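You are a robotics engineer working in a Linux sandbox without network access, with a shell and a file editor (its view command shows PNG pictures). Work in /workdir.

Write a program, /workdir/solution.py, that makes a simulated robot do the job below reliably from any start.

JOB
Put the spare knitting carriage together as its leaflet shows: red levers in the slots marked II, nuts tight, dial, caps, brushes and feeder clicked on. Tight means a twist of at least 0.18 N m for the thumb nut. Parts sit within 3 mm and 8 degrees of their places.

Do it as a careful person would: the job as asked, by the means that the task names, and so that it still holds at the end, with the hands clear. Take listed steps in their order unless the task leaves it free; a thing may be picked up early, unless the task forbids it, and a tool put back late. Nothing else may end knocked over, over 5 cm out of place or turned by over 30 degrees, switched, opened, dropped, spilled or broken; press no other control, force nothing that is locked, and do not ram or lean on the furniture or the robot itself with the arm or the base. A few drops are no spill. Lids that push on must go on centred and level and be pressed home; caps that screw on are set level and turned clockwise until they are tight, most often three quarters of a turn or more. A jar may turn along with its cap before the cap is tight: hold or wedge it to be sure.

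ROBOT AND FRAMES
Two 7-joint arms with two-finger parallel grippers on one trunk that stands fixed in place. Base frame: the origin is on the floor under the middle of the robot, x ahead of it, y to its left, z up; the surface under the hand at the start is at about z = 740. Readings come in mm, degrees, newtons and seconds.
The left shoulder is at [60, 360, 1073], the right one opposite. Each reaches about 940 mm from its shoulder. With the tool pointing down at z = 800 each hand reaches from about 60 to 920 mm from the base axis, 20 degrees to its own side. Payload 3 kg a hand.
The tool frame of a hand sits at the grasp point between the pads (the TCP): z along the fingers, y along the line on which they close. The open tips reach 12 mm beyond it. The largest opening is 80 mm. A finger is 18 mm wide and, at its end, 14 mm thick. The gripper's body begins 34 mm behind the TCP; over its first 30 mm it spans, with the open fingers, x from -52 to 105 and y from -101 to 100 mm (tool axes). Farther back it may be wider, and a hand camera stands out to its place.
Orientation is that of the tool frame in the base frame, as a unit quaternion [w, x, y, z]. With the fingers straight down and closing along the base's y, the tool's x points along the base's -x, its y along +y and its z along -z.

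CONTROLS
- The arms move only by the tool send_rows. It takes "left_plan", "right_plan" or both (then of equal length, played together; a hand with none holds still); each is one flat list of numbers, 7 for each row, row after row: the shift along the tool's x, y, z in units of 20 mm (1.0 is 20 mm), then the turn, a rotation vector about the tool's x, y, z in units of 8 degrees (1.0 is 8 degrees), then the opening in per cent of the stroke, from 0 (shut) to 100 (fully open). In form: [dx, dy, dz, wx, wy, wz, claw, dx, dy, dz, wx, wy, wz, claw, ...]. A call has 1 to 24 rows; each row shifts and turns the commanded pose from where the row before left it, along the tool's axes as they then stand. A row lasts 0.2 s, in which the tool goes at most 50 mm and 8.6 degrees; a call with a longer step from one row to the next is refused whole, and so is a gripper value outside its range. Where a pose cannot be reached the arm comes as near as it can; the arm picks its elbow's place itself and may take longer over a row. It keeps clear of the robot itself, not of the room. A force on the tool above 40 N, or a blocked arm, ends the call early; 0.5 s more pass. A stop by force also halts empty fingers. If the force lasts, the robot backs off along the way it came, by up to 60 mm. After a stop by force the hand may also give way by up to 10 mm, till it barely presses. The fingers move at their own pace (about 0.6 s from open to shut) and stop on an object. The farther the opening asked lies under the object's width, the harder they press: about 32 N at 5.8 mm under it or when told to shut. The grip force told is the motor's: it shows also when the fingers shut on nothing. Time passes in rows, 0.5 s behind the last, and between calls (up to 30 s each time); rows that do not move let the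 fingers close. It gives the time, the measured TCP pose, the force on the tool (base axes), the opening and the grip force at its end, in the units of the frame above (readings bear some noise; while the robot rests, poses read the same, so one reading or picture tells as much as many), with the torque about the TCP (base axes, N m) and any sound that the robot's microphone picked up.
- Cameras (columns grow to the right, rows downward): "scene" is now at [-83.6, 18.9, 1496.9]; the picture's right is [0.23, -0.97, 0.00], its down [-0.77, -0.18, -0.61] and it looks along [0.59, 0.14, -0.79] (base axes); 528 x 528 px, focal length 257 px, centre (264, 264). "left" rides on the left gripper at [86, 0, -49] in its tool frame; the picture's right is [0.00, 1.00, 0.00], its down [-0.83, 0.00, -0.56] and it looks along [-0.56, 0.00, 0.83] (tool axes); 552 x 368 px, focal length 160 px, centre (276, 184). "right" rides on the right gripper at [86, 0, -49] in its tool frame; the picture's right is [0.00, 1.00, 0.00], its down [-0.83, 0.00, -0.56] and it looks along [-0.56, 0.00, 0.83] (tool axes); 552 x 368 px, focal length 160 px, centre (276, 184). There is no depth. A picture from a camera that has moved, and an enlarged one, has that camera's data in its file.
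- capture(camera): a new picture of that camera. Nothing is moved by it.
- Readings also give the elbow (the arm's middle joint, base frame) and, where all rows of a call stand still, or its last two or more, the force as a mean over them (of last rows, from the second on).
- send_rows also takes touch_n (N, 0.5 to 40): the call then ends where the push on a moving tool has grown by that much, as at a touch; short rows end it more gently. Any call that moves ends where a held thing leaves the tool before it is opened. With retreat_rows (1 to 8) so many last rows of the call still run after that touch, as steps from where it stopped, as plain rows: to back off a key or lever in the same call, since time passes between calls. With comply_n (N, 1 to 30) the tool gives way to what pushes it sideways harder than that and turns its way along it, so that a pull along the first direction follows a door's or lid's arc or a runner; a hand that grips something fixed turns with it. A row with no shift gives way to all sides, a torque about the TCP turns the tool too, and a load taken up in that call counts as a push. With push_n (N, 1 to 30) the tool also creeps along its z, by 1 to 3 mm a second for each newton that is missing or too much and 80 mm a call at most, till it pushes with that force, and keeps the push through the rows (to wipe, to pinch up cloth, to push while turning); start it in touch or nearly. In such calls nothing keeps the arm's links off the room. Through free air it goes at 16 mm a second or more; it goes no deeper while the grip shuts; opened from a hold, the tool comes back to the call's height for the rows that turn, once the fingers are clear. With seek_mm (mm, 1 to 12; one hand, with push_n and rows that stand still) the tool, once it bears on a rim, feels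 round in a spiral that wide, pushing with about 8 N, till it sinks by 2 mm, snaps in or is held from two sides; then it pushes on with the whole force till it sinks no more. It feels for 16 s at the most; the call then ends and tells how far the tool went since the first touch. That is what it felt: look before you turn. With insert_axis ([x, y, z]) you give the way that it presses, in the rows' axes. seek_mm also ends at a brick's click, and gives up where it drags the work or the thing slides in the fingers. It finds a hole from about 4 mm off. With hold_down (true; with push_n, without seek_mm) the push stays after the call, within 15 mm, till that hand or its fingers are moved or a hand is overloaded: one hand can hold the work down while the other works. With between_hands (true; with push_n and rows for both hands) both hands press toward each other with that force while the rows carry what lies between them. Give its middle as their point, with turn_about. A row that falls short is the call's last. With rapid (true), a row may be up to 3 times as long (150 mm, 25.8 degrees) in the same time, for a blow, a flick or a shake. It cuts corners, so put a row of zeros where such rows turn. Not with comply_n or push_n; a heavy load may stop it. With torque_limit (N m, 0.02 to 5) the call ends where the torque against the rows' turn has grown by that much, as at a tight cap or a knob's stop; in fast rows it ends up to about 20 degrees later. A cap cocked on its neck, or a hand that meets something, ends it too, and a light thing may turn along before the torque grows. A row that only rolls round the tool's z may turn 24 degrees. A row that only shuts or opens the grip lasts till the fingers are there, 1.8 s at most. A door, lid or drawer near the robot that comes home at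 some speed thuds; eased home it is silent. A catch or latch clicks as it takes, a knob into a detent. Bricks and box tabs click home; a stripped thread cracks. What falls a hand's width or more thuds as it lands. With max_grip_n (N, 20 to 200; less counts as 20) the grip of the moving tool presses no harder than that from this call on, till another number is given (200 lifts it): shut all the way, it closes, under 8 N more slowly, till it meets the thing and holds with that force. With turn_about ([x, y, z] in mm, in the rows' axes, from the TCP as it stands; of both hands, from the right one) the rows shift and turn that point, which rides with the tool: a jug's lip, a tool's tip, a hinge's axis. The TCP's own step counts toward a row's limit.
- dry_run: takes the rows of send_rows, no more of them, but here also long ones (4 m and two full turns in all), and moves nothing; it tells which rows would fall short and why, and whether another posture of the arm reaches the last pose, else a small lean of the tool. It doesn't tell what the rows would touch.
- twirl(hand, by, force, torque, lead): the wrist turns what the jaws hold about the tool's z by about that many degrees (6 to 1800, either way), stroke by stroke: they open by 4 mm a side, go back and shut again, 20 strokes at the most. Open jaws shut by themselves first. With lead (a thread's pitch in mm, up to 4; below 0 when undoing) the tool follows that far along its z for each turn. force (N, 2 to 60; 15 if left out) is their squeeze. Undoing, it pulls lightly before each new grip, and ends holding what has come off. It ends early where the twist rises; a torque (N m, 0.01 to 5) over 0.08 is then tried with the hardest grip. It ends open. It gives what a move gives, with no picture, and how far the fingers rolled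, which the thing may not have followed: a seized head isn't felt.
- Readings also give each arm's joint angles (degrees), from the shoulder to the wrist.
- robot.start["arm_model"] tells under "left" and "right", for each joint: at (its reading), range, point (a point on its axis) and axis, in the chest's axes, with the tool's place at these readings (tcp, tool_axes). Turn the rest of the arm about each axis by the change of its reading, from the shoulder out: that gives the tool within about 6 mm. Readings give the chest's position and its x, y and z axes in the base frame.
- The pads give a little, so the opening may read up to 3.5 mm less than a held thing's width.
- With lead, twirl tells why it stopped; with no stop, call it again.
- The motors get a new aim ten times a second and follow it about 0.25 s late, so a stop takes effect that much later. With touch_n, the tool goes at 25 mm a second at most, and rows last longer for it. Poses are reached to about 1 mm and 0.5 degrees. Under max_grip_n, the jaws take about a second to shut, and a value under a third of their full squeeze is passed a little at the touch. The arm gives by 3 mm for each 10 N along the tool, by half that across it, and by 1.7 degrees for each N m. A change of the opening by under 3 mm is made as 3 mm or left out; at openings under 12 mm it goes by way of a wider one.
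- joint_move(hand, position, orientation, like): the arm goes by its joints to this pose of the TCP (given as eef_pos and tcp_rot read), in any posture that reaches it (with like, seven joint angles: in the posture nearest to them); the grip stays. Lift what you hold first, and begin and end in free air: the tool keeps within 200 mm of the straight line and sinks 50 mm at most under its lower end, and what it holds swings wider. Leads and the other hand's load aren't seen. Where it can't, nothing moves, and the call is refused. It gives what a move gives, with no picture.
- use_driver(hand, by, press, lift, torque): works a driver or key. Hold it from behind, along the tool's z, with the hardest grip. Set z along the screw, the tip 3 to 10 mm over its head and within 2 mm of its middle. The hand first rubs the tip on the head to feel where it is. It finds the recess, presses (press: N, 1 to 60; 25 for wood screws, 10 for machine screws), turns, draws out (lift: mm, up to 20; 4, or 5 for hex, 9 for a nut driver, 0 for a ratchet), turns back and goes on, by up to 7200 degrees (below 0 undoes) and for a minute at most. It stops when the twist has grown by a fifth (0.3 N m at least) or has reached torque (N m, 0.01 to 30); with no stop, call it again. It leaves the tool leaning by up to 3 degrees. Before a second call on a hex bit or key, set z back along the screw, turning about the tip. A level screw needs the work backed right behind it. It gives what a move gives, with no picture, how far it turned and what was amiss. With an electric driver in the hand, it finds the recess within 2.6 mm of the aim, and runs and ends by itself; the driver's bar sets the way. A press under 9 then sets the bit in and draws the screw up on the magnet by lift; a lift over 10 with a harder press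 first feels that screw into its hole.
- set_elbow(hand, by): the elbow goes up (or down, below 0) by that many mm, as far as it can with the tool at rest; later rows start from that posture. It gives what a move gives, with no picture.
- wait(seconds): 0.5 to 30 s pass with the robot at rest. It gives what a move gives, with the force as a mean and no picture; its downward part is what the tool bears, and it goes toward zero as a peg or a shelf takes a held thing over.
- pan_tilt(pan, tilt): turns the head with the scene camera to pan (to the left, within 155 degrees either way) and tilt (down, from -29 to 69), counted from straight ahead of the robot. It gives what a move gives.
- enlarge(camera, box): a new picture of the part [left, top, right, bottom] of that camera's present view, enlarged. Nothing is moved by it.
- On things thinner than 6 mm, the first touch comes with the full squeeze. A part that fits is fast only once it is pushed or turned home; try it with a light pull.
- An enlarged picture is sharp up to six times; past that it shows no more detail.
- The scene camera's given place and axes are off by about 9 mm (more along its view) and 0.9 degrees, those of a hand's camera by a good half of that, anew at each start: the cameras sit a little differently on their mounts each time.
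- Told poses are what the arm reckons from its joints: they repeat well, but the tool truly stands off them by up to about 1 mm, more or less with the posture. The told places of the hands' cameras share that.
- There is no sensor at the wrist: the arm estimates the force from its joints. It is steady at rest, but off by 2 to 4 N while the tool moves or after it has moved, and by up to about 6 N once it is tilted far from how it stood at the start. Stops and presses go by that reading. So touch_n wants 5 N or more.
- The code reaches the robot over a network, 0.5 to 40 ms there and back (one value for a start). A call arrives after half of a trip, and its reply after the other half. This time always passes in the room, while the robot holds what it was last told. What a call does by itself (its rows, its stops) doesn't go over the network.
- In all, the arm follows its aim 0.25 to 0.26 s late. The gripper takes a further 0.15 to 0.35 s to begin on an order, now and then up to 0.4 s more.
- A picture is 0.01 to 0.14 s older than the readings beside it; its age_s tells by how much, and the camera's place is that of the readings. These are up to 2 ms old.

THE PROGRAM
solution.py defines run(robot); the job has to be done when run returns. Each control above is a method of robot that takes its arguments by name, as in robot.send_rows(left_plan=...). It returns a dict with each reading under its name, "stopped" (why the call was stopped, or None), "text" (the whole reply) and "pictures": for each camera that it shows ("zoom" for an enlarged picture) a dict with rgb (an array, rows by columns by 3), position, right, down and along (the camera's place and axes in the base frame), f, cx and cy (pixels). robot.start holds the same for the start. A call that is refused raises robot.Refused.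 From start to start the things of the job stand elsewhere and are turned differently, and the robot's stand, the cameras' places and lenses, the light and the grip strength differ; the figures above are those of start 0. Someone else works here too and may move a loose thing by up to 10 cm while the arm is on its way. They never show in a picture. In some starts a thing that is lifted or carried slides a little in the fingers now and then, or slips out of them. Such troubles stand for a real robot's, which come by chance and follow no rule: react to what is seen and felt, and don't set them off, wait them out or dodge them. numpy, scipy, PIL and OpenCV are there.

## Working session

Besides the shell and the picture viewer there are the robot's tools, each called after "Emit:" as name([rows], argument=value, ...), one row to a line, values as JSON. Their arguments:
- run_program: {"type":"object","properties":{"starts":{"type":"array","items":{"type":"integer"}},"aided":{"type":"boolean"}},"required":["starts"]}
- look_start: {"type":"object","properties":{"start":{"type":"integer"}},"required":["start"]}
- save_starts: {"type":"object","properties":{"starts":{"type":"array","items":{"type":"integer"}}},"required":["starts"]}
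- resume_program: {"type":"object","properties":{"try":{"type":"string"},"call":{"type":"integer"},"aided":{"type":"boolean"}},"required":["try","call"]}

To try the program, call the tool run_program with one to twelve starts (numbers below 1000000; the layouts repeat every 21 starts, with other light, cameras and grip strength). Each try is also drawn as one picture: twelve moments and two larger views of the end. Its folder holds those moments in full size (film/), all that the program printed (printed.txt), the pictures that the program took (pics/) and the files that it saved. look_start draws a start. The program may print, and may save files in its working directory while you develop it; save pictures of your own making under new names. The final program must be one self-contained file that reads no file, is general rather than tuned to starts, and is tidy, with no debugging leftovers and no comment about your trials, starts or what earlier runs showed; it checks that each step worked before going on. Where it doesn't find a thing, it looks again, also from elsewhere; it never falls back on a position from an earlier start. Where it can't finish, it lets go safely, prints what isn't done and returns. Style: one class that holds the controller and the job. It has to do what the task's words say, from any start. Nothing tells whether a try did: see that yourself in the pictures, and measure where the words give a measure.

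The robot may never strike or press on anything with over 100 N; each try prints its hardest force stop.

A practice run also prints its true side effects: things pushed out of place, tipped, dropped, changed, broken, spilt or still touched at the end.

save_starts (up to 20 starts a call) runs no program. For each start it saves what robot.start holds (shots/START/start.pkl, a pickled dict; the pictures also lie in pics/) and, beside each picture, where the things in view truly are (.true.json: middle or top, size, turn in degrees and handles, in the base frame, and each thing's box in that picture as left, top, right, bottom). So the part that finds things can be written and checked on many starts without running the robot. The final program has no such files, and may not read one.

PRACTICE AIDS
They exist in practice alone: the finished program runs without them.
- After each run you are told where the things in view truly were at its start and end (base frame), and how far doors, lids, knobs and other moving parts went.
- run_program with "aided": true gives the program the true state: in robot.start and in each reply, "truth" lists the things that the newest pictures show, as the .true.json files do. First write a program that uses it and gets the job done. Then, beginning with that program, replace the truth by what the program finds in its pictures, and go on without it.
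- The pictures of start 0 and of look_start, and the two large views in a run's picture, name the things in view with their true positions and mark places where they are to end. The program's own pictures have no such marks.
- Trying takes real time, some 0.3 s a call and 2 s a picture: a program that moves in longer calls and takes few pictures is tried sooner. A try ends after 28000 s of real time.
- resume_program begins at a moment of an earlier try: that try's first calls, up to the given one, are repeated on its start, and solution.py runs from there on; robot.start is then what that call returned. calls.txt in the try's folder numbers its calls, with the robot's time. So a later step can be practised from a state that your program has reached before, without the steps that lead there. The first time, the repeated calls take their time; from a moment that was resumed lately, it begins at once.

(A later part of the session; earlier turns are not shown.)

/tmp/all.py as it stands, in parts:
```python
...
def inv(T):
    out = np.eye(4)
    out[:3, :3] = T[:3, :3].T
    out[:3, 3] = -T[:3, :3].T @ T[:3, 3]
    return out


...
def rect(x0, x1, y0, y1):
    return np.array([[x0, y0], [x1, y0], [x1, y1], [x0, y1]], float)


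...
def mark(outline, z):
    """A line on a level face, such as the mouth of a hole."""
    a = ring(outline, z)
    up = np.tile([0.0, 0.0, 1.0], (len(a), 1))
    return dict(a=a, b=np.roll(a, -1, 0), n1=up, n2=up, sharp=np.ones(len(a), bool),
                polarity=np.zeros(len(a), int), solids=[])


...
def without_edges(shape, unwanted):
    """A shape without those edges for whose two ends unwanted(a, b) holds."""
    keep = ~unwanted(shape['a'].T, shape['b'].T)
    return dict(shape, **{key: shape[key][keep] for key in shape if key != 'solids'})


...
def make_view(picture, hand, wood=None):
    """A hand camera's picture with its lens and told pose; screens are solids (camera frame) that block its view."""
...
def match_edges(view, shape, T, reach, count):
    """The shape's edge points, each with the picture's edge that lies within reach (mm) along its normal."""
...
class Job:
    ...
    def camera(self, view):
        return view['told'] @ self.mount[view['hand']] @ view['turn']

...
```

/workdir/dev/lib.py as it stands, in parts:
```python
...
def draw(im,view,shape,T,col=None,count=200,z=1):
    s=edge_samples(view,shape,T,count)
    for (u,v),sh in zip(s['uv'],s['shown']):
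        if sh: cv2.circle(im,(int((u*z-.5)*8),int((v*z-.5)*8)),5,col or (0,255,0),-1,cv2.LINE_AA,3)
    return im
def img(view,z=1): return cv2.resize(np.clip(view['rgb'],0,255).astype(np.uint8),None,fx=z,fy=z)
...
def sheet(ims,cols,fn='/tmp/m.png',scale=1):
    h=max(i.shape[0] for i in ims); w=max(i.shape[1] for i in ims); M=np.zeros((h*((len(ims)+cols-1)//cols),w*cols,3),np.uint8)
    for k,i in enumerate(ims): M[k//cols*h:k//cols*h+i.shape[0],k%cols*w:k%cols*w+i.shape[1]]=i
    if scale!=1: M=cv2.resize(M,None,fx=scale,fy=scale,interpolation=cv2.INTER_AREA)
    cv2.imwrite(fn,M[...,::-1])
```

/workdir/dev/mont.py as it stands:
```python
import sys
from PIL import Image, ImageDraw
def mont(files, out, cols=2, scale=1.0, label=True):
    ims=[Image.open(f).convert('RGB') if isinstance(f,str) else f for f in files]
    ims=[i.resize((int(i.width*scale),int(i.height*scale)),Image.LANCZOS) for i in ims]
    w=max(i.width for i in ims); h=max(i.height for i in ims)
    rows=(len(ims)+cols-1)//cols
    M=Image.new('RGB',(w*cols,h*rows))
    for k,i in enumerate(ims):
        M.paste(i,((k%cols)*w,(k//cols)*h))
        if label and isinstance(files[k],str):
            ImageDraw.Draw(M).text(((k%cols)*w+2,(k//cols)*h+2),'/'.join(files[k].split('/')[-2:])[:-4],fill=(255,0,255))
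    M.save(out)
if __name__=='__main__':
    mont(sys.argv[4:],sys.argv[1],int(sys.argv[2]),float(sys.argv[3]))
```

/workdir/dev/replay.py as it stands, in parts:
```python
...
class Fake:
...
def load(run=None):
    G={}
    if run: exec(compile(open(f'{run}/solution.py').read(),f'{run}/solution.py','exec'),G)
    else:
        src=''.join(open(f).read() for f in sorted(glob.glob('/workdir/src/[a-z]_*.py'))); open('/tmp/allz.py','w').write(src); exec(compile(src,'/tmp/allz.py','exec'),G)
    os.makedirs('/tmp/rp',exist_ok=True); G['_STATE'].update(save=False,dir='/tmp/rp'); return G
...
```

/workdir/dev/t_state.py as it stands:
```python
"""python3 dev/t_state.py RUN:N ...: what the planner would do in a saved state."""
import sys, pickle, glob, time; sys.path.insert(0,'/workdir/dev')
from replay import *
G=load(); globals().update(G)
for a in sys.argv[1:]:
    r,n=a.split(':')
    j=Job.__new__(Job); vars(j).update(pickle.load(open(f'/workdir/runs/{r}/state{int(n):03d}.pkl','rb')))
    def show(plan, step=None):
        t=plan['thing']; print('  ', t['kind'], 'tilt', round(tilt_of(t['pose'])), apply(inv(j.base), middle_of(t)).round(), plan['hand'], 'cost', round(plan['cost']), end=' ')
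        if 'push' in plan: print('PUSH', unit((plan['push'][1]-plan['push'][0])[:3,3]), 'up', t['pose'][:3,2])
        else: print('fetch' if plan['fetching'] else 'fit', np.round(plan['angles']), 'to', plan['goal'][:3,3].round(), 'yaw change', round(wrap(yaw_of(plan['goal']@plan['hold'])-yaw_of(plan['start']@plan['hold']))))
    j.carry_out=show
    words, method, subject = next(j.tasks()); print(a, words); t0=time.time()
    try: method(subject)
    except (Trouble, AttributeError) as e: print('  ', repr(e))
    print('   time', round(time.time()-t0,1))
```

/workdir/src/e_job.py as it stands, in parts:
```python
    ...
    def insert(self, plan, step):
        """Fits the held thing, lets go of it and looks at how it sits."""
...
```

View /tmp/m.png

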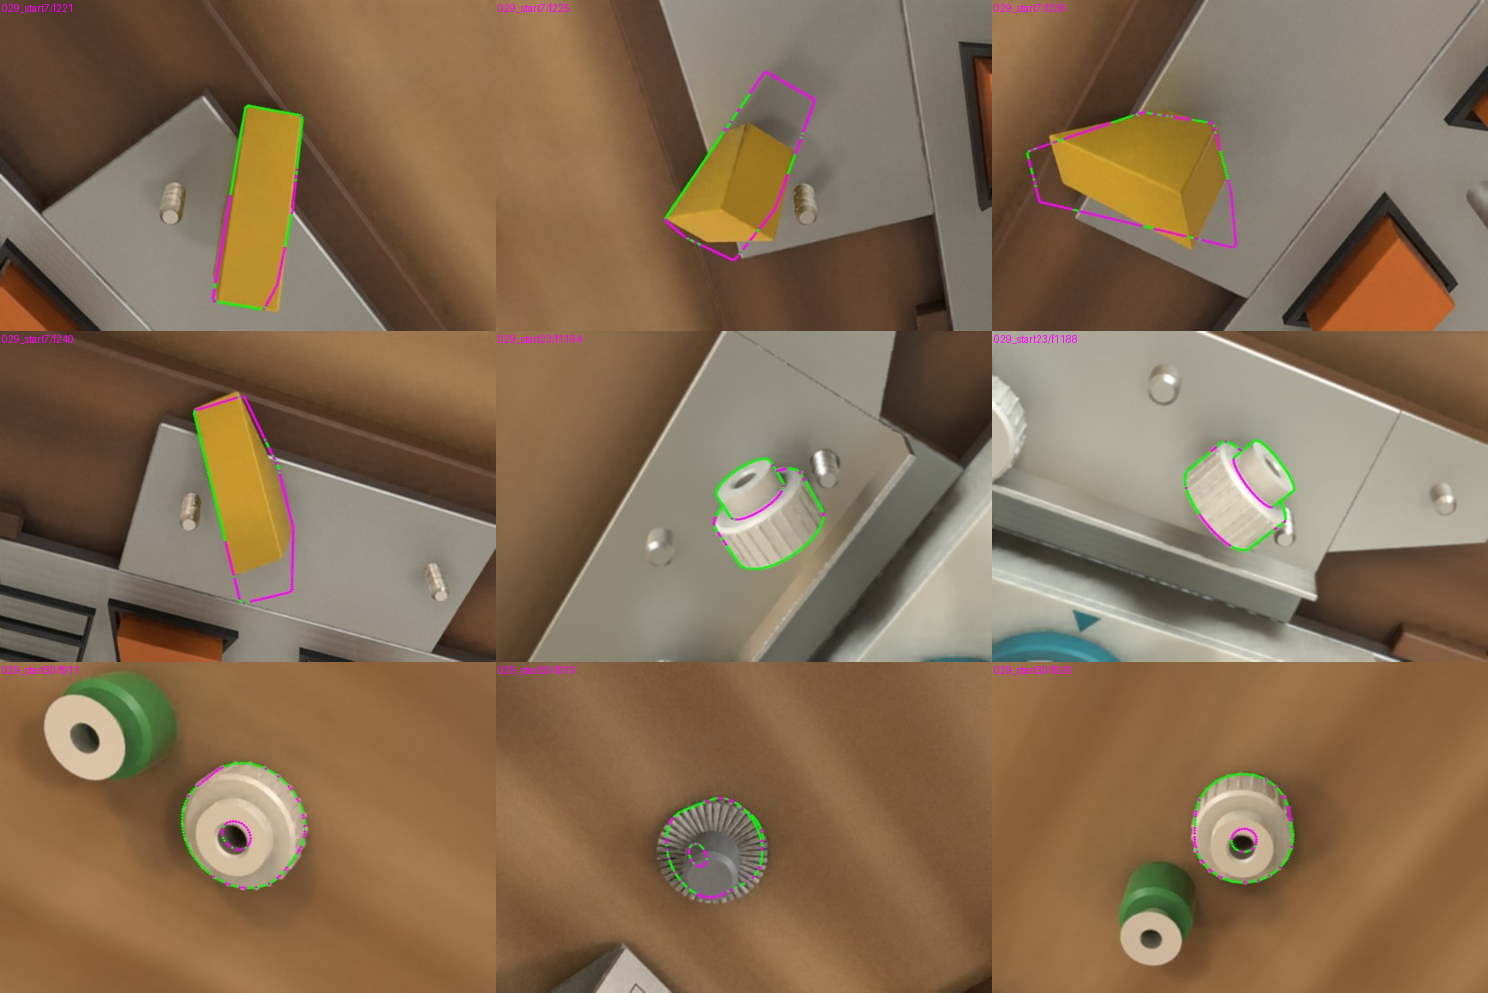

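```bash
cd /workdir; grep -E "^(225|240) " runs/029_start7/notes.txt | cut -c1-200; grep -E "^(1174|1188) " runs/029_start23/notes.txt | cut -c1-200;  grep -E "^ ?(927|944) " runs/029_start30/notes.txt | cut -c1-200; echo; echo == 18; grep -E "MOVE|INJECT|TROUBLE|LOCATED|PUSH|LOST|bad grasp|END" runs/029_start18/notes.txt | cut -c1-200 | awk '/INJECT nut/{f=1} f' | head -24; echo == 26;  grep -E "MOVE|INJECT|TROUBLE|LOCATED|PUSH|LOST|bad grasp|END" runs/029_start26/notes.txt | cut -c1-200 | awk '/INJECT slip/{f=1} f' | head -14; echo == 39;  grep -E "MOVE|INJECT|TROUBLE|LOCATED|PUSH|LOST|bad grasp|END|pushed" runs/029_start39/notes.txt | cut -c1-200 | awk '/INJECT slip/{f=1} f' | head -24; echo == 5; grep -E "MOVE|INJECT|TROUBLE|LOCATED|PUSH|LOST|bad grasp|END|pushed" runs/029_start5/notes.txt | cut -c1-200 | awk '/INJECT dial/{f=1} f' | head -44
```

```text
225  440s leads raising cam [[0.56 93.52 551.18 120.84 779.33]]
225  440s   start 0.54 share 0.47 tilt 89.96 [553.50 122.57 774.21]
225  440s   start 0.53 share 0.47 tilt 90.03 [553.51 122.58 774.22]
225  440s   start 0.52 share 0.45 tilt 87.79 [551.91 121.99 778.94]
225  440s   start 0.52 share 0.45 tilt 92.23 [551.91 121.99 779.11]
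225  440s   start 0.49 share 0.41 tilt 31.09 [552.42 114.91 767.03]
225  440s   start 0.56 share 0.47 tilt 92.43 [551.37 121.08 779.12]
240  471s leads raising cam [[0.55 93.74 551.09 122.05 781.83] [0.44 87.35 544.78 118.72 778.81]]
240  471s   start 0.56 share 0.47 tilt 86.23 [551.22 122.16 781.98]
240  471s   start 0.55 share 0.46 tilt 93.74 [551.22 122.15 781.98]
240  471s   start 0.46 share 0.39 tilt 88.01 [551.92 121.74 777.58]
240  471s   start 0.47 share 0.36 tilt 93.59 [550.62 120.80 779.98]
240  471s   start 0.38 share 0.31 tilt 23.03 [554.42 118.11 773.03]
240  471s   start 0.55 share 0.46 tilt 93.72 [551.24 122.16 782.00]
240  471s LOST raising cam [661.94 157.53 844.26]
1174 2281s leads nut [[0.46 43.06 665.28 213.36 757.07]]
1174 2281s   start 0.37 share 0.32 tilt 77.08 [664.75 212.16 761.06]
1174 2281s   start 0.35 share 0.33 tilt 73.89 [665.31 212.19 760.94]
1174 2281s   start 0.37 share 0.37 tilt 64.58 [665.25 212.78 759.26]
1174 2281s   start 0.38 share 0.36 tilt 107.69 [665.75 212.50 756.57]
1174 2281s   start 0.43 share 0.40 tilt 36.80 [665.09 212.42 760.56]
1174 2281s   start 0.46 share 0.39 tilt 42.71 [665.26 213.37 757.13]
1188 2315s leads nut [[0.65 90.09 608.81 127.61 776.36]]
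1188 2315s   start 0.65 share 0.76 tilt 90.14 [608.80 127.59 776.36]
1188 2315s   start 0.63 share 0.71 tilt 88.56 [608.67 127.59 776.43]
1188 2315s   start 0.44 share 0.52 tilt 77.95 [612.73 124.81 775.49]
1188 2315s   start 0.42 share 0.47 tilt 80.11 [613.06 125.24 775.93]
1188 2315s   start 0.44 share 0.43 tilt 31.26 [610.83 128.02 775.17]
1188 2315s   start 0.62 share 0.69 tilt 88.37 [608.64 127.58 776.40]
1188 2315s LOST nut [622.88 140.08 834.33]
927 1642s leads nut [[0.56 3.88 653.62 -90.85 743.17] [0.55 36.13 734.21 14.57 750.43]]
927 1642s   start 0.57 share 0.71 tilt 4.71 [653.52 -90.82 743.39]
927 1642s   start 0.56 share 0.71 tilt 4.26 [653.57 -90.86 743.26]
927 1642s   start 0.57 share 0.73 tilt 4.42 [653.55 -90.82 743.32]
927 1642s   start 0.57 share 0.72 tilt 4.23 [653.56 -90.86 743.29]
927 1642s   start 0.56 share 0.71 tilt 4.00 [653.59 -90.90 743.19]
927 1642s   start 0.43 share 0.53 tilt 34.98 [736.43 13.50 748.61]
927 1642s   start 0.32 share 0.56 tilt 61.33 [738.56 18.42 746.69]
927 1642s   start 0.43 share 0.58 tilt 63.72 [737.92 16.30 748.99]
927 1642s   start 0.42 share 0.57 tilt 63.74 [738.02 16.25 748.83]
927 1642s   start 0.50 share 0.59 tilt 1.52 [736.04 16.84 746.61]
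927 1642s   start 0.54 share 0.58 tilt 37.92 [734.27 14.47 750.47]
944 1680s leads nut [[0.59 53.35 737.68 19.33 752.57] [0.45 4.31 736.51 19.94 746.48]]
944 1680s   start 0.53 share 0.58 tilt 62.00 [737.82 19.38 751.40]
944 1680s   start 0.57 share 0.57 tilt 53.81 [737.92 19.28 751.89]
944 1680s   start 0.59 share 0.60 tilt 50.39 [737.25 19.88 753.44]
944 1680s   start 0.56 share 0.60 tilt 62.46 [737.63 19.26 751.90]
944 1680s   start 0.41 share 0.55 tilt 15.46 [735.39 19.28 747.13]
944 1680s   start 0.58 share 0.61 tilt 53.54 [738.12 19.15 751.41]
944 1680s   start 0.44 share 0.65 tilt 64.12 [737.43 17.79 749.61]
944 1680s   start 0.56 share 0.56 tilt 58.44 [737.85 20.97 753.05]
944 1680s   start 0.46 share 0.63 tilt 51.59 [738.80 19.81 749.19]
944 1680s   start 0.47 share 0.63 tilt 50.74 [738.75 19.84 749.52]
944 1680s   start 0.43 share 0.56 tilt 13.73 [735.78 19.91 747.12]
944 1680s   start 0.43 share 0.59 tilt 13.77 [735.79 19.85 747.04]
944 1680s LOST nut [658.47 -20.43 799.13]

== 18
588 1011s INJECT nut at [-63.76 -77.08 84.92] pitch 5.04
606 1038s LOCATED nut 0.72 tilt 16.41 yaw 87.16 [588.59 74.90 758.73]
606 1038s PUSH nut right located True cost 153.35 [590.77 42.61 777.68] [588.20 70.10 777.68] up [0.18 0.22 0.96]
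633 1094s LOCATED nut 0.73 tilt 17.52 yaw 176.89 [588.40 76.16 758.86]
633 1094s PUSH nut left located True cost 153.61 [590.23 43.83 777.99] [587.80 71.44 777.99] up [0.19 0.23 0.95]
654 1138s LOCATED nut 0.71 tilt 17.71 yaw -166.00 [588.44 76.22 759.01]
654 1138s PUSH nut left located True cost 153.34 [592.75 44.13 778.11] [588.19 71.49 778.11] up [0.18 0.25 0.95]
676 1186s LOCATED nut 0.72 tilt 16.16 yaw 130.71 [587.94 76.18 758.69]
676 1186s PUSH nut right located True cost 155.47 [586.86 43.83 777.28] [587.31 71.42 777.28] up [0.20 0.19 0.96]
704 1253s LOCATED nut 0.74 tilt 0.63 yaw 50.41 [588.56 76.64 758.09]
704 1253s MOVE 15 nut fit left cost 0.95 [0 0 0] from [354.19 -12.55 740.05] to [567.21 106.55 770.07] tilts 0.00 0.02
715 1276s INJECT nut at [-95.04 -55.85 78.52] pitch 20.80
751 1330s LOST nut [563.82 109.12 830.83]
751 1330s TROUBLE fit a nut - the fingers cannot get at the nut
765 1364s LOCATED nut 0.74 tilt 17.21 yaw 1.84 [587.78 75.71 758.69]
765 1364s PUSH nut left located True cost 181.20 [583.60 43.29 777.09] [583.22 70.98 777.09] up [0.21 0.21 0.96]
787 1412s LOCATED nut 0.74 tilt 18.44 yaw 26.57 [587.28 75.94 759.07]
787 1412s PUSH nut right located True cost 179.92 [586.68 43.25 777.57] [583.04 70.29 777.57] up [0.25 0.19 0.95]
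816 1474s LOCATED nut 0.72 tilt 2.31 yaw 15.36 [588.82 76.67 757.53]
816 1474s TROUBLE fit a nut - the fingers cannot get at the nut
830 1504s LOCATED nut 0.75 tilt 17.99 yaw 83.45 [587.45 76.06 759.08]
830 1504s PUSH nut right located True cost 180.60 [588.35 43.34 777.60] [583.30 70.12 777.60] up [0.23 0.20 0.95]
856 1558s LOCATED nut 0.74 tilt 17.26 yaw 88.95 [587.15 76.04 758.71]
856 1558s PUSH nut left located True cost 180.38 [589.04 43.45 777.17] [583.66 70.12 777.17] up [0.22 0.20 0.95]
== 26
330  640s INJECT slip lever at [39.02 -1.06 102.56] pitch 10.20
349  674s LOCATED slip lever 0.88 tilt 88.26 yaw 5.85 [649.88 149.23 769.28]
349  674s PUSH slip lever left located True cost 199.32 [674.55 180.18 782.55] [658.13 160.03 782.55] up [-0.99 -0.10 0.03]
371  728s LOCATED slip lever 0.88 tilt 88.13 yaw -1.05 [641.91 145.36 769.78]
371  728s PUSH slip lever left located True cost 189.45 [682.46 121.15 782.41] [664.43 139.88 782.41] up [-1.00 0.02 0.03]
393  787s LOCATED slip lever 0.85 tilt 88.41 yaw 1.38 [641.28 145.51 769.58]
393  787s PUSH slip lever left located True cost 190.39 [682.79 123.03 782.17] [663.98 140.98 782.17] up [-1.00 -0.02 0.03]
416  842s LOCATED slip lever 0.87 tilt 88.85 yaw 3.66 [640.26 145.45 769.51]
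416  842s PUSH slip lever left located True cost 227.22 [675.46 114.06 782.11] [661.05 135.70 782.11] up [-1.00 -0.06 0.02]
439  893s LOCATED slip lever 0.82 tilt 89.75 yaw 25.72 [636.26 146.02 769.55]
453  938s LOCATED stitch cam 1.03 tilt 1.48 yaw -0.04 [631.44 188.12 770.29]
469  968s LOCATED stitch cam 0.95 tilt 2.29 yaw -0.13 [631.77 115.36 769.74]
483 1000s LOCATED raising cam 0.98 tilt 0.38 yaw 179.93 [692.18 151.61 769.17]
483 1000s MOVE 5 slip lever fetch right cost 16.49 [0 0 0] from [626.08 -309.05 740.06] to [620.00 -180.00 740.06] tilts 0.01 0.00
== 39
404  741s INJECT slip lever at [7.34 -62.10 119.46] pitch 14.19
425  776s LOCATED slip lever 0.76 tilt 80.72 yaw 142.40 [670.02 -11.45 749.27]
443  827s LOCATED stitch cam 0.96 tilt 2.23 yaw 0.48 [631.80 112.98 769.79]
459  861s LOCATED hold lever 0.98 tilt 0.93 yaw 179.87 [628.99 61.65 777.39]
459  861s PUSH slip lever right located True cost 179.76 [626.01 -14.37 764.54] [652.56 -17.90 764.54] up [-0.78 0.60 0.16]
466  885s pushed to [651.90 -17.50 764.20]  
483  912s LOCATED slip lever 0.77 tilt 91.40 yaw 153.26 [688.36 -10.54 747.16]
483  912s TROUBLE fit a slip lever - the fingers cannot get at the slip lever
497  945s LOCATED slip lever 0.79 tilt 90.22 yaw 153.37 [688.53 -10.63 747.27]
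497  945s TROUBLE fit a slip lever - the fingers cannot get at the slip lever
524 1003s LOCATED slip lever 0.84 tilt 89.39 yaw 153.26 [688.31 -10.45 747.29]
524 1003s TROUBLE fit a slip lever - the fingers cannot get at the slip lever
539 1039s LOCATED slip lever 0.81 tilt 90.03 yaw 153.29 [688.43 -10.38 747.04]
539 1039s TROUBLE fit a slip lever - the fingers cannot get at the slip lever
553 1075s LOCATED slip lever 0.78 tilt 89.73 yaw 153.22 [688.37 -10.50 747.21]
553 1075s TROUBLE fit a slip lever - the fingers cannot get at the slip lever
588 1146s LOCATED slip lever 0.84 tilt 89.25 yaw 153.50 [688.50 -10.49 747.43]
588 1146s TROUBLE fit a slip lever - the fingers cannot get at the slip lever
618 1210s LOCATED slip lever 0.83 tilt 89.08 yaw 153.33 [688.45 -10.54 747.38]
618 1210s TROUBLE fit a slip lever - the fingers cannot get at the slip lever
633 1254s LOCATED slip lever 0.81 tilt 90.54 yaw 153.28 [688.44 -10.60 747.10]
633 1254s TROUBLE fit a slip lever - the fingers cannot get at the slip lever
670 1318s LOCATED slip lever 0.83 tilt 89.18 yaw 153.31 [688.39 -10.39 747.26]
670 1318s TROUBLE fit a slip lever - the fingers cannot get at the slip lever
== 5
791 1541s INJECT dial at [-14.17 -24.90 87.67] pitch 21.53
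830 1593s LOST dial [636.82 149.06 846.31]
852 1626s LOCATED dial 0.93 tilt 2.37 yaw 9.19 [461.78 48.57 748.62]
852 1626s MOVE 10 dial fit left cost 1.05 [0 0 0] from [461.78 48.57 740.12] to [638.66 148.63 794.12] tilts 0.00 0.03
863 1642s INJECT dial at [-101.01 -55.62 75.44] pitch 10.93
899 1698s LOCATED dial 0.89 tilt 177.38 yaw -160.63 [432.01 93.34 749.55]
899 1698s MOVE 10 dial fetch left cost 127.62 [0.00 0.00 177.14 179.86 50.65 14.00] from [431.92 93.72 758.04] to [444.97 145.42 758.13] tilts 177.38 177.14
947 1799s LOCATED dial 0.94 tilt 179.60 yaw -165.58 [446.08 146.37 748.76]
947 1799s MOVE 10 dial fetch left cost 126.86 [0.00 0.00 -179.43 179.57 46.16 14.00] from [446.13 146.35 757.26] to [445.02 94.92 757.32] tilts 179.60 179.43
995 1899s LOCATED dial 0.96 tilt 178.96 yaw -164.92 [444.62 94.99 748.99]
995 1899s MOVE 10 dial fetch right cost 127.49 [0.00 0.00 -178.72 179.72 50.28 14.00] from [444.73 95.09 757.49] to [445.10 145.16 757.58] tilts 178.96 178.72
1047 2008s LOCATED dial 0.94 tilt 178.62 yaw 159.53 [444.44 142.84 749.11]
1047 2008s MOVE 10 dial fetch right cost 126.99 [0.00 0.00 -178.85 179.85 50.25 14.00] from [444.51 143.04 757.61] to [444.92 95.15 757.53] tilts 178.62 178.85
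1099 2119s LOCATED dial 0.96 tilt 179.69 yaw -179.11 [444.42 93.97 748.73]
1099 2119s MOVE 10 dial fetch left cost 126.94 [0.00 0.00 179.43 179.57 46.16 14.00] from [444.37 93.96 757.23] to [444.98 145.08 757.32] tilts 179.69 179.43
1130 2198s LOCATED dial 0.95 tilt 179.12 yaw -179.35 [445.53 145.40 748.93]
1130 2198s MOVE 10 dial fetch right cost 127.18 [0.00 0.00 179.19 179.81 49.95 14.00] from [445.46 145.29 757.43] to [445.04 94.89 757.41] tilts 179.12 179.19
1162 2286s LOCATED dial 0.95 tilt 178.74 yaw -154.51 [450.16 96.15 749.07]
1162 2286s MOVE 10 dial fetch left cost 127.42 [0.00 0.00 178.72 179.72 50.28 14.00] from [450.28 96.29 757.57] to [445.07 145.17 757.58] tilts 178.74 178.72
1178 2344s END real 4754.40 cpu 1883.94
```

```bash
cd /workdir/dev; cat /tmp/t.py; python3 /tmp/t.py 2>&1 | cut -c1-200 | head -70; python3 t_state.py 029_start5:899 029_start39:483
```

```text
import sys; sys.path.insert(0,'/workdir/dev')
from lib import *
for name in KINDS:
    for T in resting(name)[1:]:
        t0=time.time(); hs=sorted([h for h in turning_holds(name,tuple(T[2,:3].round(2))) if passes(name,T,h) and h['angles'][-1]==14],key=cost_of)
        seen=[]
        for h in hs:
            a=(round(h['cost']),h['width'],tuple(round(float(a)) for a in h['angles'][:-1]))
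            if not any(abs(a[2][0]-a[2][1])==abs(b[2][0]-b[2][1]) for b in seen): seen.append(a)
        print(name, round(tilt_of(T)), 'up', T[2,:3], len(hs), round(time.time()-t0,1), seen[:5])
stitch cam 180 up [ 0.  0. -1.] 24 0.5 [(21, 37.5, (0, 0, -180, 180, 38))]
stitch cam 90 up [-0.34  0.94  0.  ] 0 0.1 []
stitch cam 90 up [-0.34 -0.94  0.  ] 0 0.1 []
stitch cam 90 up [-1.  0.  0.] 32 0.5 [(28, 37.5, (-28, 48, -14, 1, 51)), (31, 37.5, (-22, 44, -24, 1, 51)), (33, 37.5, (-12, 48, 150, 179, 50)), (35, 37.5, (-28, 30, -32, 0, 51)), (38, 37.5, (0, 48, 
stitch cam 90 up [1. 0. 0.] 4 0.1 [(41, 37.5, (0, 48, -42, 1, 13)), (54, 37.5, (0, 0, -90, 90, 13))]
raising cam 180 up [ 0.  0. -1.] 24 0.5 [(20, 55, (0, 0, -180, 180, 38))]
raising cam 90 up [1. 0. 0.] 0 0.1 []
raising cam 90 up [-1.  0.  0.] 32 0.5 [(27, 55, (-28, 48, -14, 1, 51)), (31, 55, (-22, 44, -24, 1, 51)), (33, 55, (-12, 48, -30, 1, 50)), (34, 55, (-28, 30, -32, 0, 51)), (37, 55, (0, 48, -42, 1, 50)
hold lever 90 up [-1.  0.  0.] 14 0.4 [(34, 12, (-28, 48, -14, 1, 13)), (53, 12, (0, 0, -90, 90, 56))]
hold lever 90 up [1. 0. 0.] 14 0.3 [(34, 12, (-28, 48, -14, 1, 13)), (53, 12, (0, 0, -90, 90, 56))]
hold lever 92 up [ 0.   -1.   -0.04] 19 0.5 [(33, 11, (-28, 48, -16, 0, 21)), (37, 11, (-22, 44, -26, 0, 23)), (38, 11, (-12, 48, -32, 0, 43)), (41, 11, (-28, 30, -34, 0, 21)), (41, 11, (0, 48, -44, 0
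hold lever 140 up [ 0.    0.64 -0.77] 14 0.3 [(51, 11, (-28, 48, -64, 0, 51)), (83, 11, (0, 0, -140, 140, 66))]
slip lever 90 up [1. 0. 0.] 16 0.4 [(32, 12, (-28, 48, -14, 1, 21)), (34, 12, (-22, 44, -24, 1, 33)), (53, 12, (0, 0, -90, 90, 56))]
slip lever 90 up [-1.  0.  0.] 16 0.4 [(32, 12, (-28, 48, -14, 1, 21)), (34, 12, (-22, 44, -24, 1, 33)), (53, 12, (0, 0, -90, 90, 56))]
slip lever 92 up [ 0.   -1.   -0.04] 19 0.5 [(32, 14, (-28, 48, -16, 0, 21)), (36, 14, (-22, 44, -26, 0, 23)), (37, 14, (-12, 48, -32, 0, 43)), (40, 14, (-28, 30, -34, 0, 21)), (40, 14, (0, 48, -44, 0
slip lever 140 up [ 0.    0.64 -0.77] 14 0.4 [(50, 14, (-28, 48, -64, 0, 51)), (82, 14, (0, 0, -140, 140, 66))]
cover 168 up [ 0.21  0.   -0.98] 0 0.1 []
tripper 180 up [ 0.  0. -1.] 50 0.9 [(58, 34, (-28, 48, -104, 90, 31)), (62, 34, (-22, 44, -114, 90, 37)), (63, 34, (-12, 48, -120, 90, 39)), (65, 34, (-28, 30, -122, 90, 37)), (68, 34, (0, 48, -132, 
tripper 90 up [ 0. -1.  0.] 20 0.4 [(29, 34, (-28, 48, -14, 1, 23)), (32, 34, (-22, 44, -24, 1, 36)), (33, 34, (-12, 48, -30, 1, 40)), (35, 34, (-28, 30, -32, 0, 33)), (51, 34, (0, 0, 90, 90, 40))]
tripper 90 up [0. 1. 0.] 20 0.4 [(29, 34, (-28, 48, -14, 1, 23)), (32, 34, (-22, 44, -24, 1, 36)), (33, 34, (-12, 48, -30, 1, 40)), (35, 34, (-28, 30, -32, 0, 33)), (51, 34, (0, 0, -90, 90, 40))]
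tripper 90 up [1. 0. 0.] 21 0.4 [(30, 18, (-28, 48, -14, 1, 39)), (33, 18, (-22, 44, -24, 0, 52)), (35, 18, (-12, 48, -30, 1, 56)), (37, 18, (-28, 30, -32, 1, 40)), (39, 18, (0, 48, -42, 1, 55))]
tripper 129 up [ 0.78  0.   -0.62] 12 0.2 [(52, 18, (0, 0, -128, 128, 62))]
tripper 52 up [-0.56 -0.55  0.62] 0 0.1 []
tripper 52 up [-0.56  0.55  0.62] 0 0.1 []
ring 180 up [ 0.  0. -1.] 12 0.5 [(23, 52, (0, 0, -180, 180, 14))]
dial 180 up [ 0.  0. -1.] 12 0.5 [(80, 44, (0, 0, -180, 180, 46))]
handle 95 up [ 1.    0.   -0.09] 46 2.5 [(31, 46, (-28, 48, -19, 0, 21)), (51, 46, (0, 0, -95, 95, 28))]
cap 180 up [ 0.  0. -1.] 16 0.6 [(60, 18, (-28, 48, -104, 90, 27)), (82, 18, (0, 0, -180, 180, 42))]
cap 90 up [-0.57  0.82  0.  ] 20 0.8 [(29, 18, (-28, 48, -14, 1, 35)), (33, 18, (-22, 44, -24, 1, 49)), (34, 18, (-12, 48, -30, 1, 53)), (36, 18, (-28, 30, -32, 1, 39)), (52, 18, (0, 0, 90, 90, 52))]
sinker plate 176 up [ 0.07  0.   -1.  ] 0 3.0 []
nut 180 up [ 0.  0. -1.] 16 0.6 [(58, 26, (-28, 48, -104, 90, 43)), (81, 26, (0, 0, -180, 180, 50))]
nut 90 up [0.42 0.91 0.  ] 16 0.6 [(28, 26, (-28, 48, -14, 1, 59)), (31, 26, (-22, 44, -24, 1, 58)), (51, 26, (0, 0, 90, 90, 55))]
nut 54 up [-0.47  0.66  0.58] 23 0.9 [(22, 26, (-12, 48, 0, 1, 57)), (22, 26, (-22, 44, 0, 1, 57)), (23, 26, (-28, 48, 0, 1, 55)), (23, 26, (-28, 30, 0, 1, 55)), (24, 26, (0, 48, -6, 0, 60))]
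feeder 90 up [-0.26 -0.97 -0.  ] 20 0.9 [(29, 20, (-28, 48, -14, 1, 48)), (32, 20, (-22, 44, -24, 1, 57)), (34, 20, (-12, 48, -30, 1, 56)), (36, 20, (-28, 30, -32, 0, 48)), (52, 20, (0, 0, -90, 90, 55
feeder 180 up [ 0.  0. -1.] 32 1.4 [(58, 20, (-28, 48, -104, 90, 58)), (62, 20, (-22, 44, -114, 90, 58)), (64, 20, (-12, 48, -120, 90, 56)), (66, 20, (-28, 30, -122, 90, 59)), (68, 20, (0, 48, -132, 9
brush 180 up [ 0.  0. -1.] 0 0.1 []
brush 123 up [ 0.76 -0.36 -0.54] 2 0.4 [(54, 16, (0, 0, -123, 123, 19))]
029_start5:899 fit a dial
   dial tilt 177 [-207.  -54.  -13.] left cost 128 fetch [  0.   0. 177. 180.  51.  14.] to [445. 145. 758.] yaw change 0
   time 124.2
029_start39:483 fit a slip lever
   Trouble('the fingers cannot get at the slip lever')
   time 1.4
```

```bash
cd /workdir; ls runs/029_start18/f6[0-3]*.jpg runs/029_start18/f7[2-5]*.jpg | tr '\n' ' '; ls runs/029_start26/f4[23]*.jpg runs/029_start39/f4[78]*.jpg | tr '\n' ' '
```

```text
runs/029_start18/f602.jpg runs/029_start18/f606.jpg runs/029_start18/f623.jpg runs/029_start18/f624.jpg runs/029_start18/f625.jpg runs/029_start18/f626.jpg runs/029_start18/f629.jpg runs/029_start18/f633.jpg runs/029_start18/f723.jpg runs/029_start18/f724.jpg runs/029_start18/f725.jpg runs/029_start18/f726.jpg runs/029_start18/f729.jpg runs/029_start18/f730.jpg runs/029_start18/f734.jpg runs/029_start18/f738.jpg runs/029_start18/f739.jpg runs/029_start18/f740.jpg runs/029_start18/f741.jpg runs/029_start18/f744.jpg runs/029_start18/f748.jpg runs/029_start18/f749.jpg runs/029_start18/f750.jpg runs/029_start18/f751.jpg runs/029_start18/f755.jpg runs/029_start18/f756.jpg runs/029_start18/f757.jpg runs/029_start18/f758.jpg runs/029_start26/f427.jpg runs/029_start26/f428.jpg runs/029_start26/f429.jpg runs/029_start26/f430.jpg runs/029_start26/f433.jpg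 runs/029_start26/f434.jpg runs/029_start26/f438.jpg runs/029_start26/f439.jpg runs/029_start39/f473.jpg runs/029_start39/f474.jpg runs/029_start39/f475.jpg runs/029_start39/f476.jpg runs/029_start39/f479.jpg runs/029_start39/f483.jpg runs/029_start39/f487.jpg runs/029_start39/f488.jpg runs/029_start39/f489.jpg 
```

```bash
cd /workdir; python3 dev/mont.py /tmp/m.png 3 0.9 runs/029_start18/f{602,606,633,723,724,738}.jpg runs/029_start26/f{433,438}.jpg runs/029_start39/f{473,479,483}.jpg; grep -E "leads|start" runs/029_start18/notes.txt | grep -E "^7[2-5]" | cut -c1-200
```

```text
726 1284s leads nut [[0.62 30.25 624.32 149.20 797.55] [0.48 32.66 538.34 69.13 771.84] [0.46 24.57 537.75 230.42 776.77]]
730 1296s leads nut [[0.55 36.23 629.04 145.69 790.72] [0.34 30.27 542.52 63.16 760.70]]
734 1307s leads nut [[0.41 24.34 627.90 149.22 794.27]]
741 1311s leads nut [[0.52 95.18 615.17 60.35 813.08] [0.45 6.51 646.30 22.49 763.44] [0.43 11.04 558.74 83.54 790.52]]
744 1323s leads nut [[0.41 93.98 607.94 63.32 804.57]]
751 1330s leads nut [[0.56 43.74 605.54 39.65 768.82] [0.47 34.87 535.70 219.19 782.45] [0.46 46.34 539.77 63.49 774.08]]
751 1330s   start 0.53 share 0.57 tilt 121.44 [607.30 39.80 772.47]
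751 1330s   start 0.51 share 0.50 tilt 45.53 [601.01 41.54 775.47]
751 1330s   start 0.49 share 0.45 tilt 73.66 [614.38 35.06 764.70]
751 1330s   start 0.45 share 0.44 tilt 73.52 [623.17 31.00 750.97]
751 1330s   start 0.45 share 0.39 tilt 17.59 [611.38 39.47 768.91]
751 1330s   start 0.50 share 0.50 tilt 46.39 [599.23 42.24 778.06]
751 1330s   start 0.50 share 0.34 tilt 18.55 [532.57 208.21 792.56]
751 1330s   start 0.50 share 0.36 tilt 35.19 [537.12 222.66 777.86]
751 1330s   start 0.40 share 0.31 tilt 63.62 [532.07 210.74 794.12]
751 1330s   start 0.50 share 0.36 tilt 18.96 [533.78 210.46 789.07]
751 1330s   start 0.50 share 0.36 tilt 35.74 [537.73 224.14 775.96]
758 1344s leads nut [[0.80 16.20 587.04 77.76 761.03] [0.58 58.33 645.28 7.09 756.16] [0.49 54.09 602.16 47.20 778.97] [0.47 57.12 648.32 3.40 749.71]]
```

View /tmp/m.png

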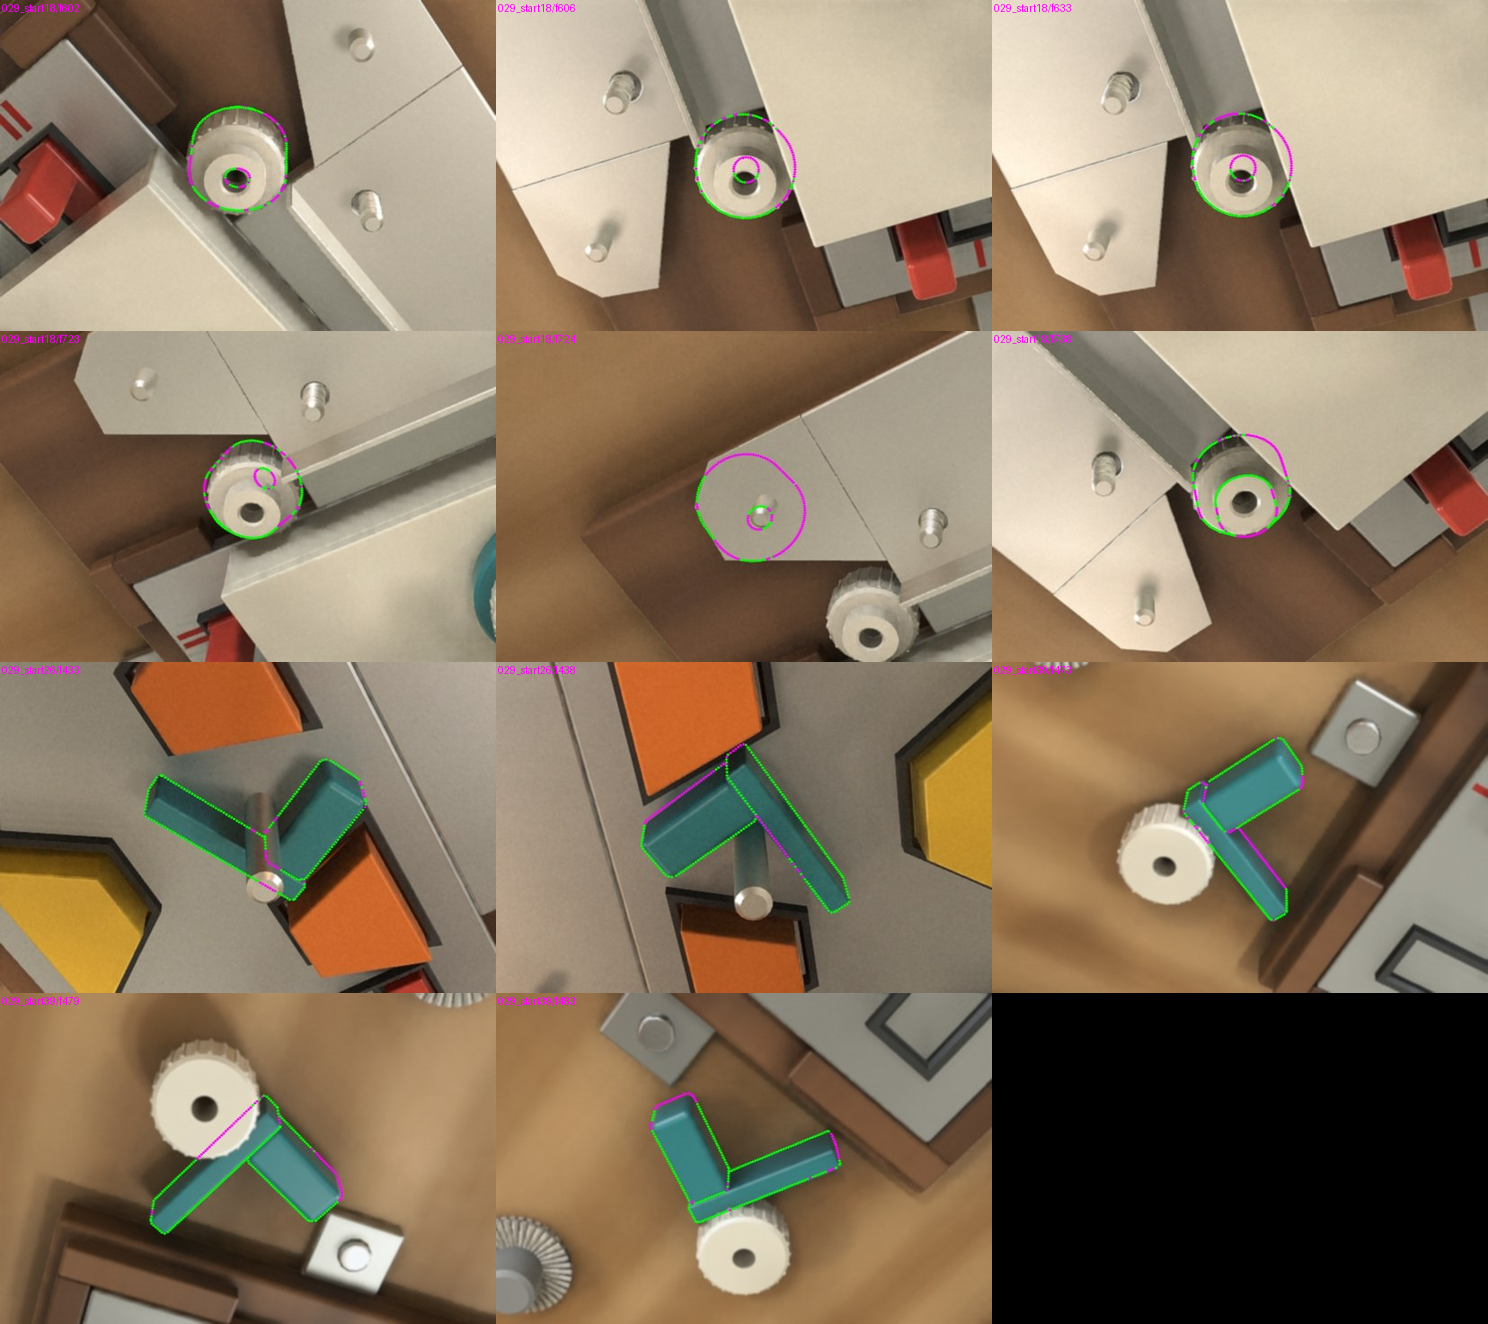

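```bash
cd /workdir/dev; cat replay.py; cat > /tmp/board.py <<'E'
import sys, pickle; sys.path.insert(0,'/workdir/dev')
from replay import *
G=load(); globals().update(G)
import lib
run='/workdir/runs/029_start18'
j=Job.__new__(Job); vars(j).update(pickle.load(open(sorted(glob.glob(run+'/state0*.pkl'))[0],'rb')))
F=Fake(run)
views=[]
for k,(name,args,reply) in enumerate(F.log[:70]):
    if name=='enlarge' and k>12 and args['camera']=='left':
        p=reply['pictures']['zoom']; p=dict(p,rgb=cv2.imdecode(p['rgb'],1)); views.append(make_view(p,'left',j.wood['left']))
print(len(views))
ims=[]
for v in views[:4]:
    im=lib.img(v,1.7); C=inv(j.camera(v))@j.base
    for sh,col in ((mark(rect(-106,96,-138,138),-13),(0,255,0)),(mark(rect(-48,97,-139,139),0),(255,0,255)),(mark(rect(-94,-36,-60,60),-1),(0,255,255))):
        lib.draw(im,v,sh,C,col,400,1.7)
    ims.append(im)
lib.sheet(ims,2)
E
python3 /tmp/board.py
```

```text
"""python3 dev/replay.py RUN [own]: plays a run's recorded replies to the present sources (or the run's own solution)."""
import sys, pickle, glob, os, numpy as np, cv2
np.set_printoptions(precision=2, suppress=True, linewidth=170)
def records(run):
    out=[]
    with open(f'{run}/log.pkl','rb') as f:
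        while True:
            try: out.append(pickle.load(f))
            except Exception: return out
def full(reply):
    return dict(reply,pictures={c:dict(p,rgb=cv2.imdecode(p['rgb'],1)) for c,p in reply.get('pictures',{}).items()})
class Fake:
    class Refused(Exception): pass
    def __init__(s,run,upto=10**9): s.r=records(run)[:upto+1]; s.k=0; s.start=full(s.r[0][2])
    def __getattr__(s,name):
        def call(**a):
            s.k+=1
            if s.k>=len(s.r): raise SystemExit('end of record')
            n,_,rep=s.r[s.k]
            if n!=name: raise SystemExit(f'diverged at {s.k}: {name} vs recorded {n}')
            if isinstance(rep,str): raise s.Refused(rep)
            return full(rep)
        return call
def load(run=None):
    G={}
    if run: exec(compile(open(f'{run}/solution.py').read(),f'{run}/solution.py','exec'),G)
    else:
        src=''.join(open(f).read() for f in sorted(glob.glob('/workdir/src/[a-z]_*.py'))); open('/tmp/allz.py','w').write(src); exec(compile(src,'/tmp/allz.py','exec'),G)
    os.makedirs('/tmp/rp',exist_ok=True); G['_STATE'].update(save=False,dir='/tmp/rp'); return G
if __name__=='__main__':
    run=sys.argv[1]; G=load(run if 'own' in sys.argv else None); G['run'](Fake(run))Traceback (most recent call last):
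  File "/tmp/board.py", line 9, in <module>
    for k,(name,args,reply) in enumerate(F.log[:70]):
                                         ~~~~~^^^^^
TypeError: 'function' object is not subscriptable
```

```bash
cd /workdir/dev; sed -i 's/F.log\[:70\]/F.r[:70]/' /tmp/board.py; python3 /tmp/board.py
```

```text
6
```

View /tmp/m.png

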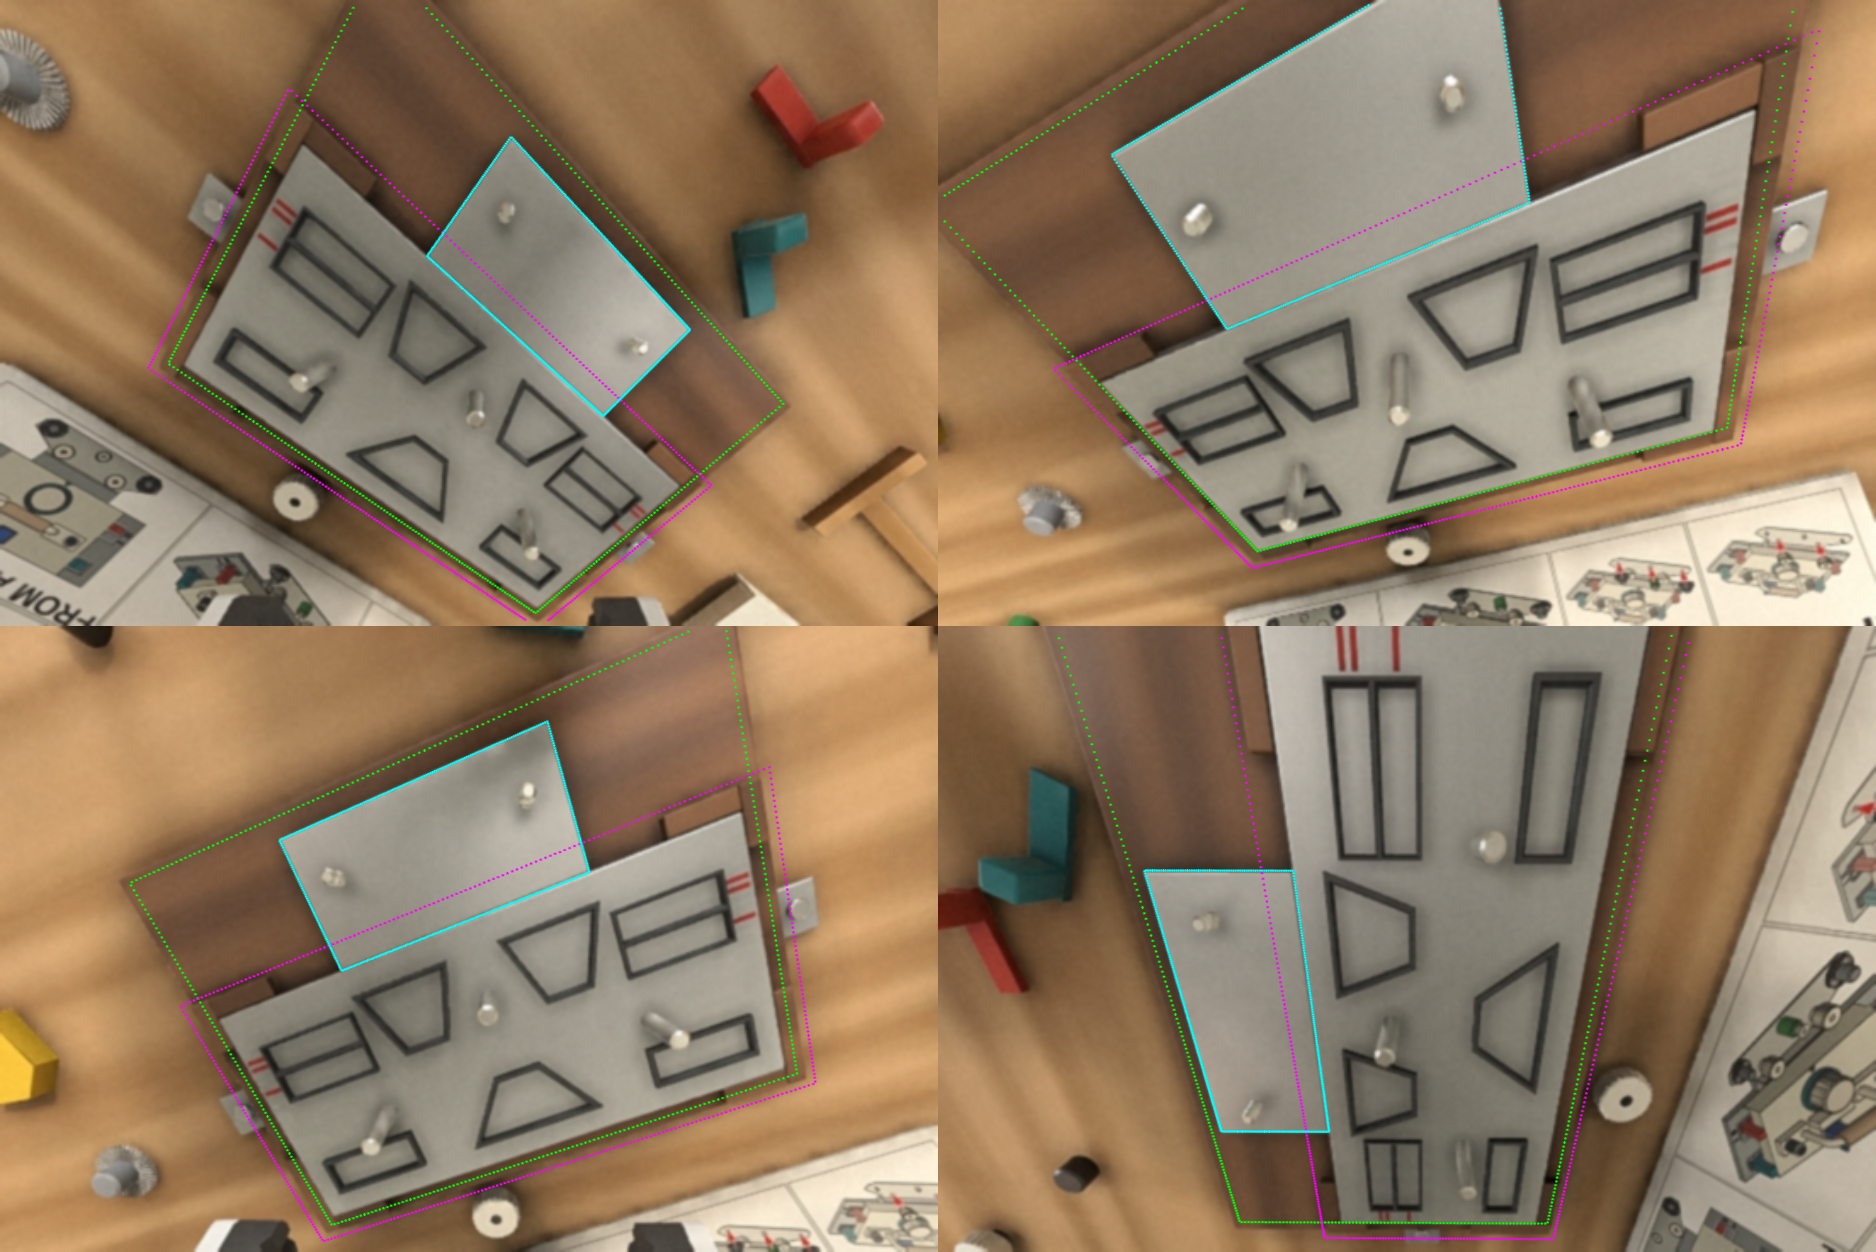

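```bash
cd /workdir/dev; cat >> /tmp/board.py <<'E'
res=[]
for z in range(-22,0,2):
  for x0 in range(-114,-100,2):
    for h in range(134,146,2):
        sh=without_edges(mark(rect(x0,-50,-h,h),z), lambda a,b:(a[0]==-50)&(b[0]==-50))
        s=0
        for v in views[:5]:
            m=match_edges(v,sh,inv(j.camera(v))@j.base,1.0,120)
            if len(m['uv']): s+=(np.minimum(m['strength'],0.05)*np.exp(-(np.linalg.norm(m['uv']-m['found'],axis=1)/0.8)**2)).sum()
        res.append((round(s,2),z,x0,h))
print(sorted(res)[::-1][:14])
E
python3 /tmp/board.py
```

```text
6
[(np.float64(14.79), -10, -108, 140), (np.float64(13.88), -6, -106, 138), (np.float64(12.56), -10, -108, 142), (np.float64(12.03), -10, -108, 134), (np.float64(11.92), -10, -108, 144), (np.float64(11.8), -10, -108, 136), (np.float64(11.64), -10, -108, 138), (np.float64(11.04), -2, -104, 134), (np.float64(10.68), -12, -110, 142), (np.float64(10.54), -6, -106, 136), (np.float64(10.41), -4, -106, 136), (np.float64(10.27), -2, -104, 136), (np.float64(10.25), -6, -106, 144), (np.float64(10.25), -6, -106, 142)]
```

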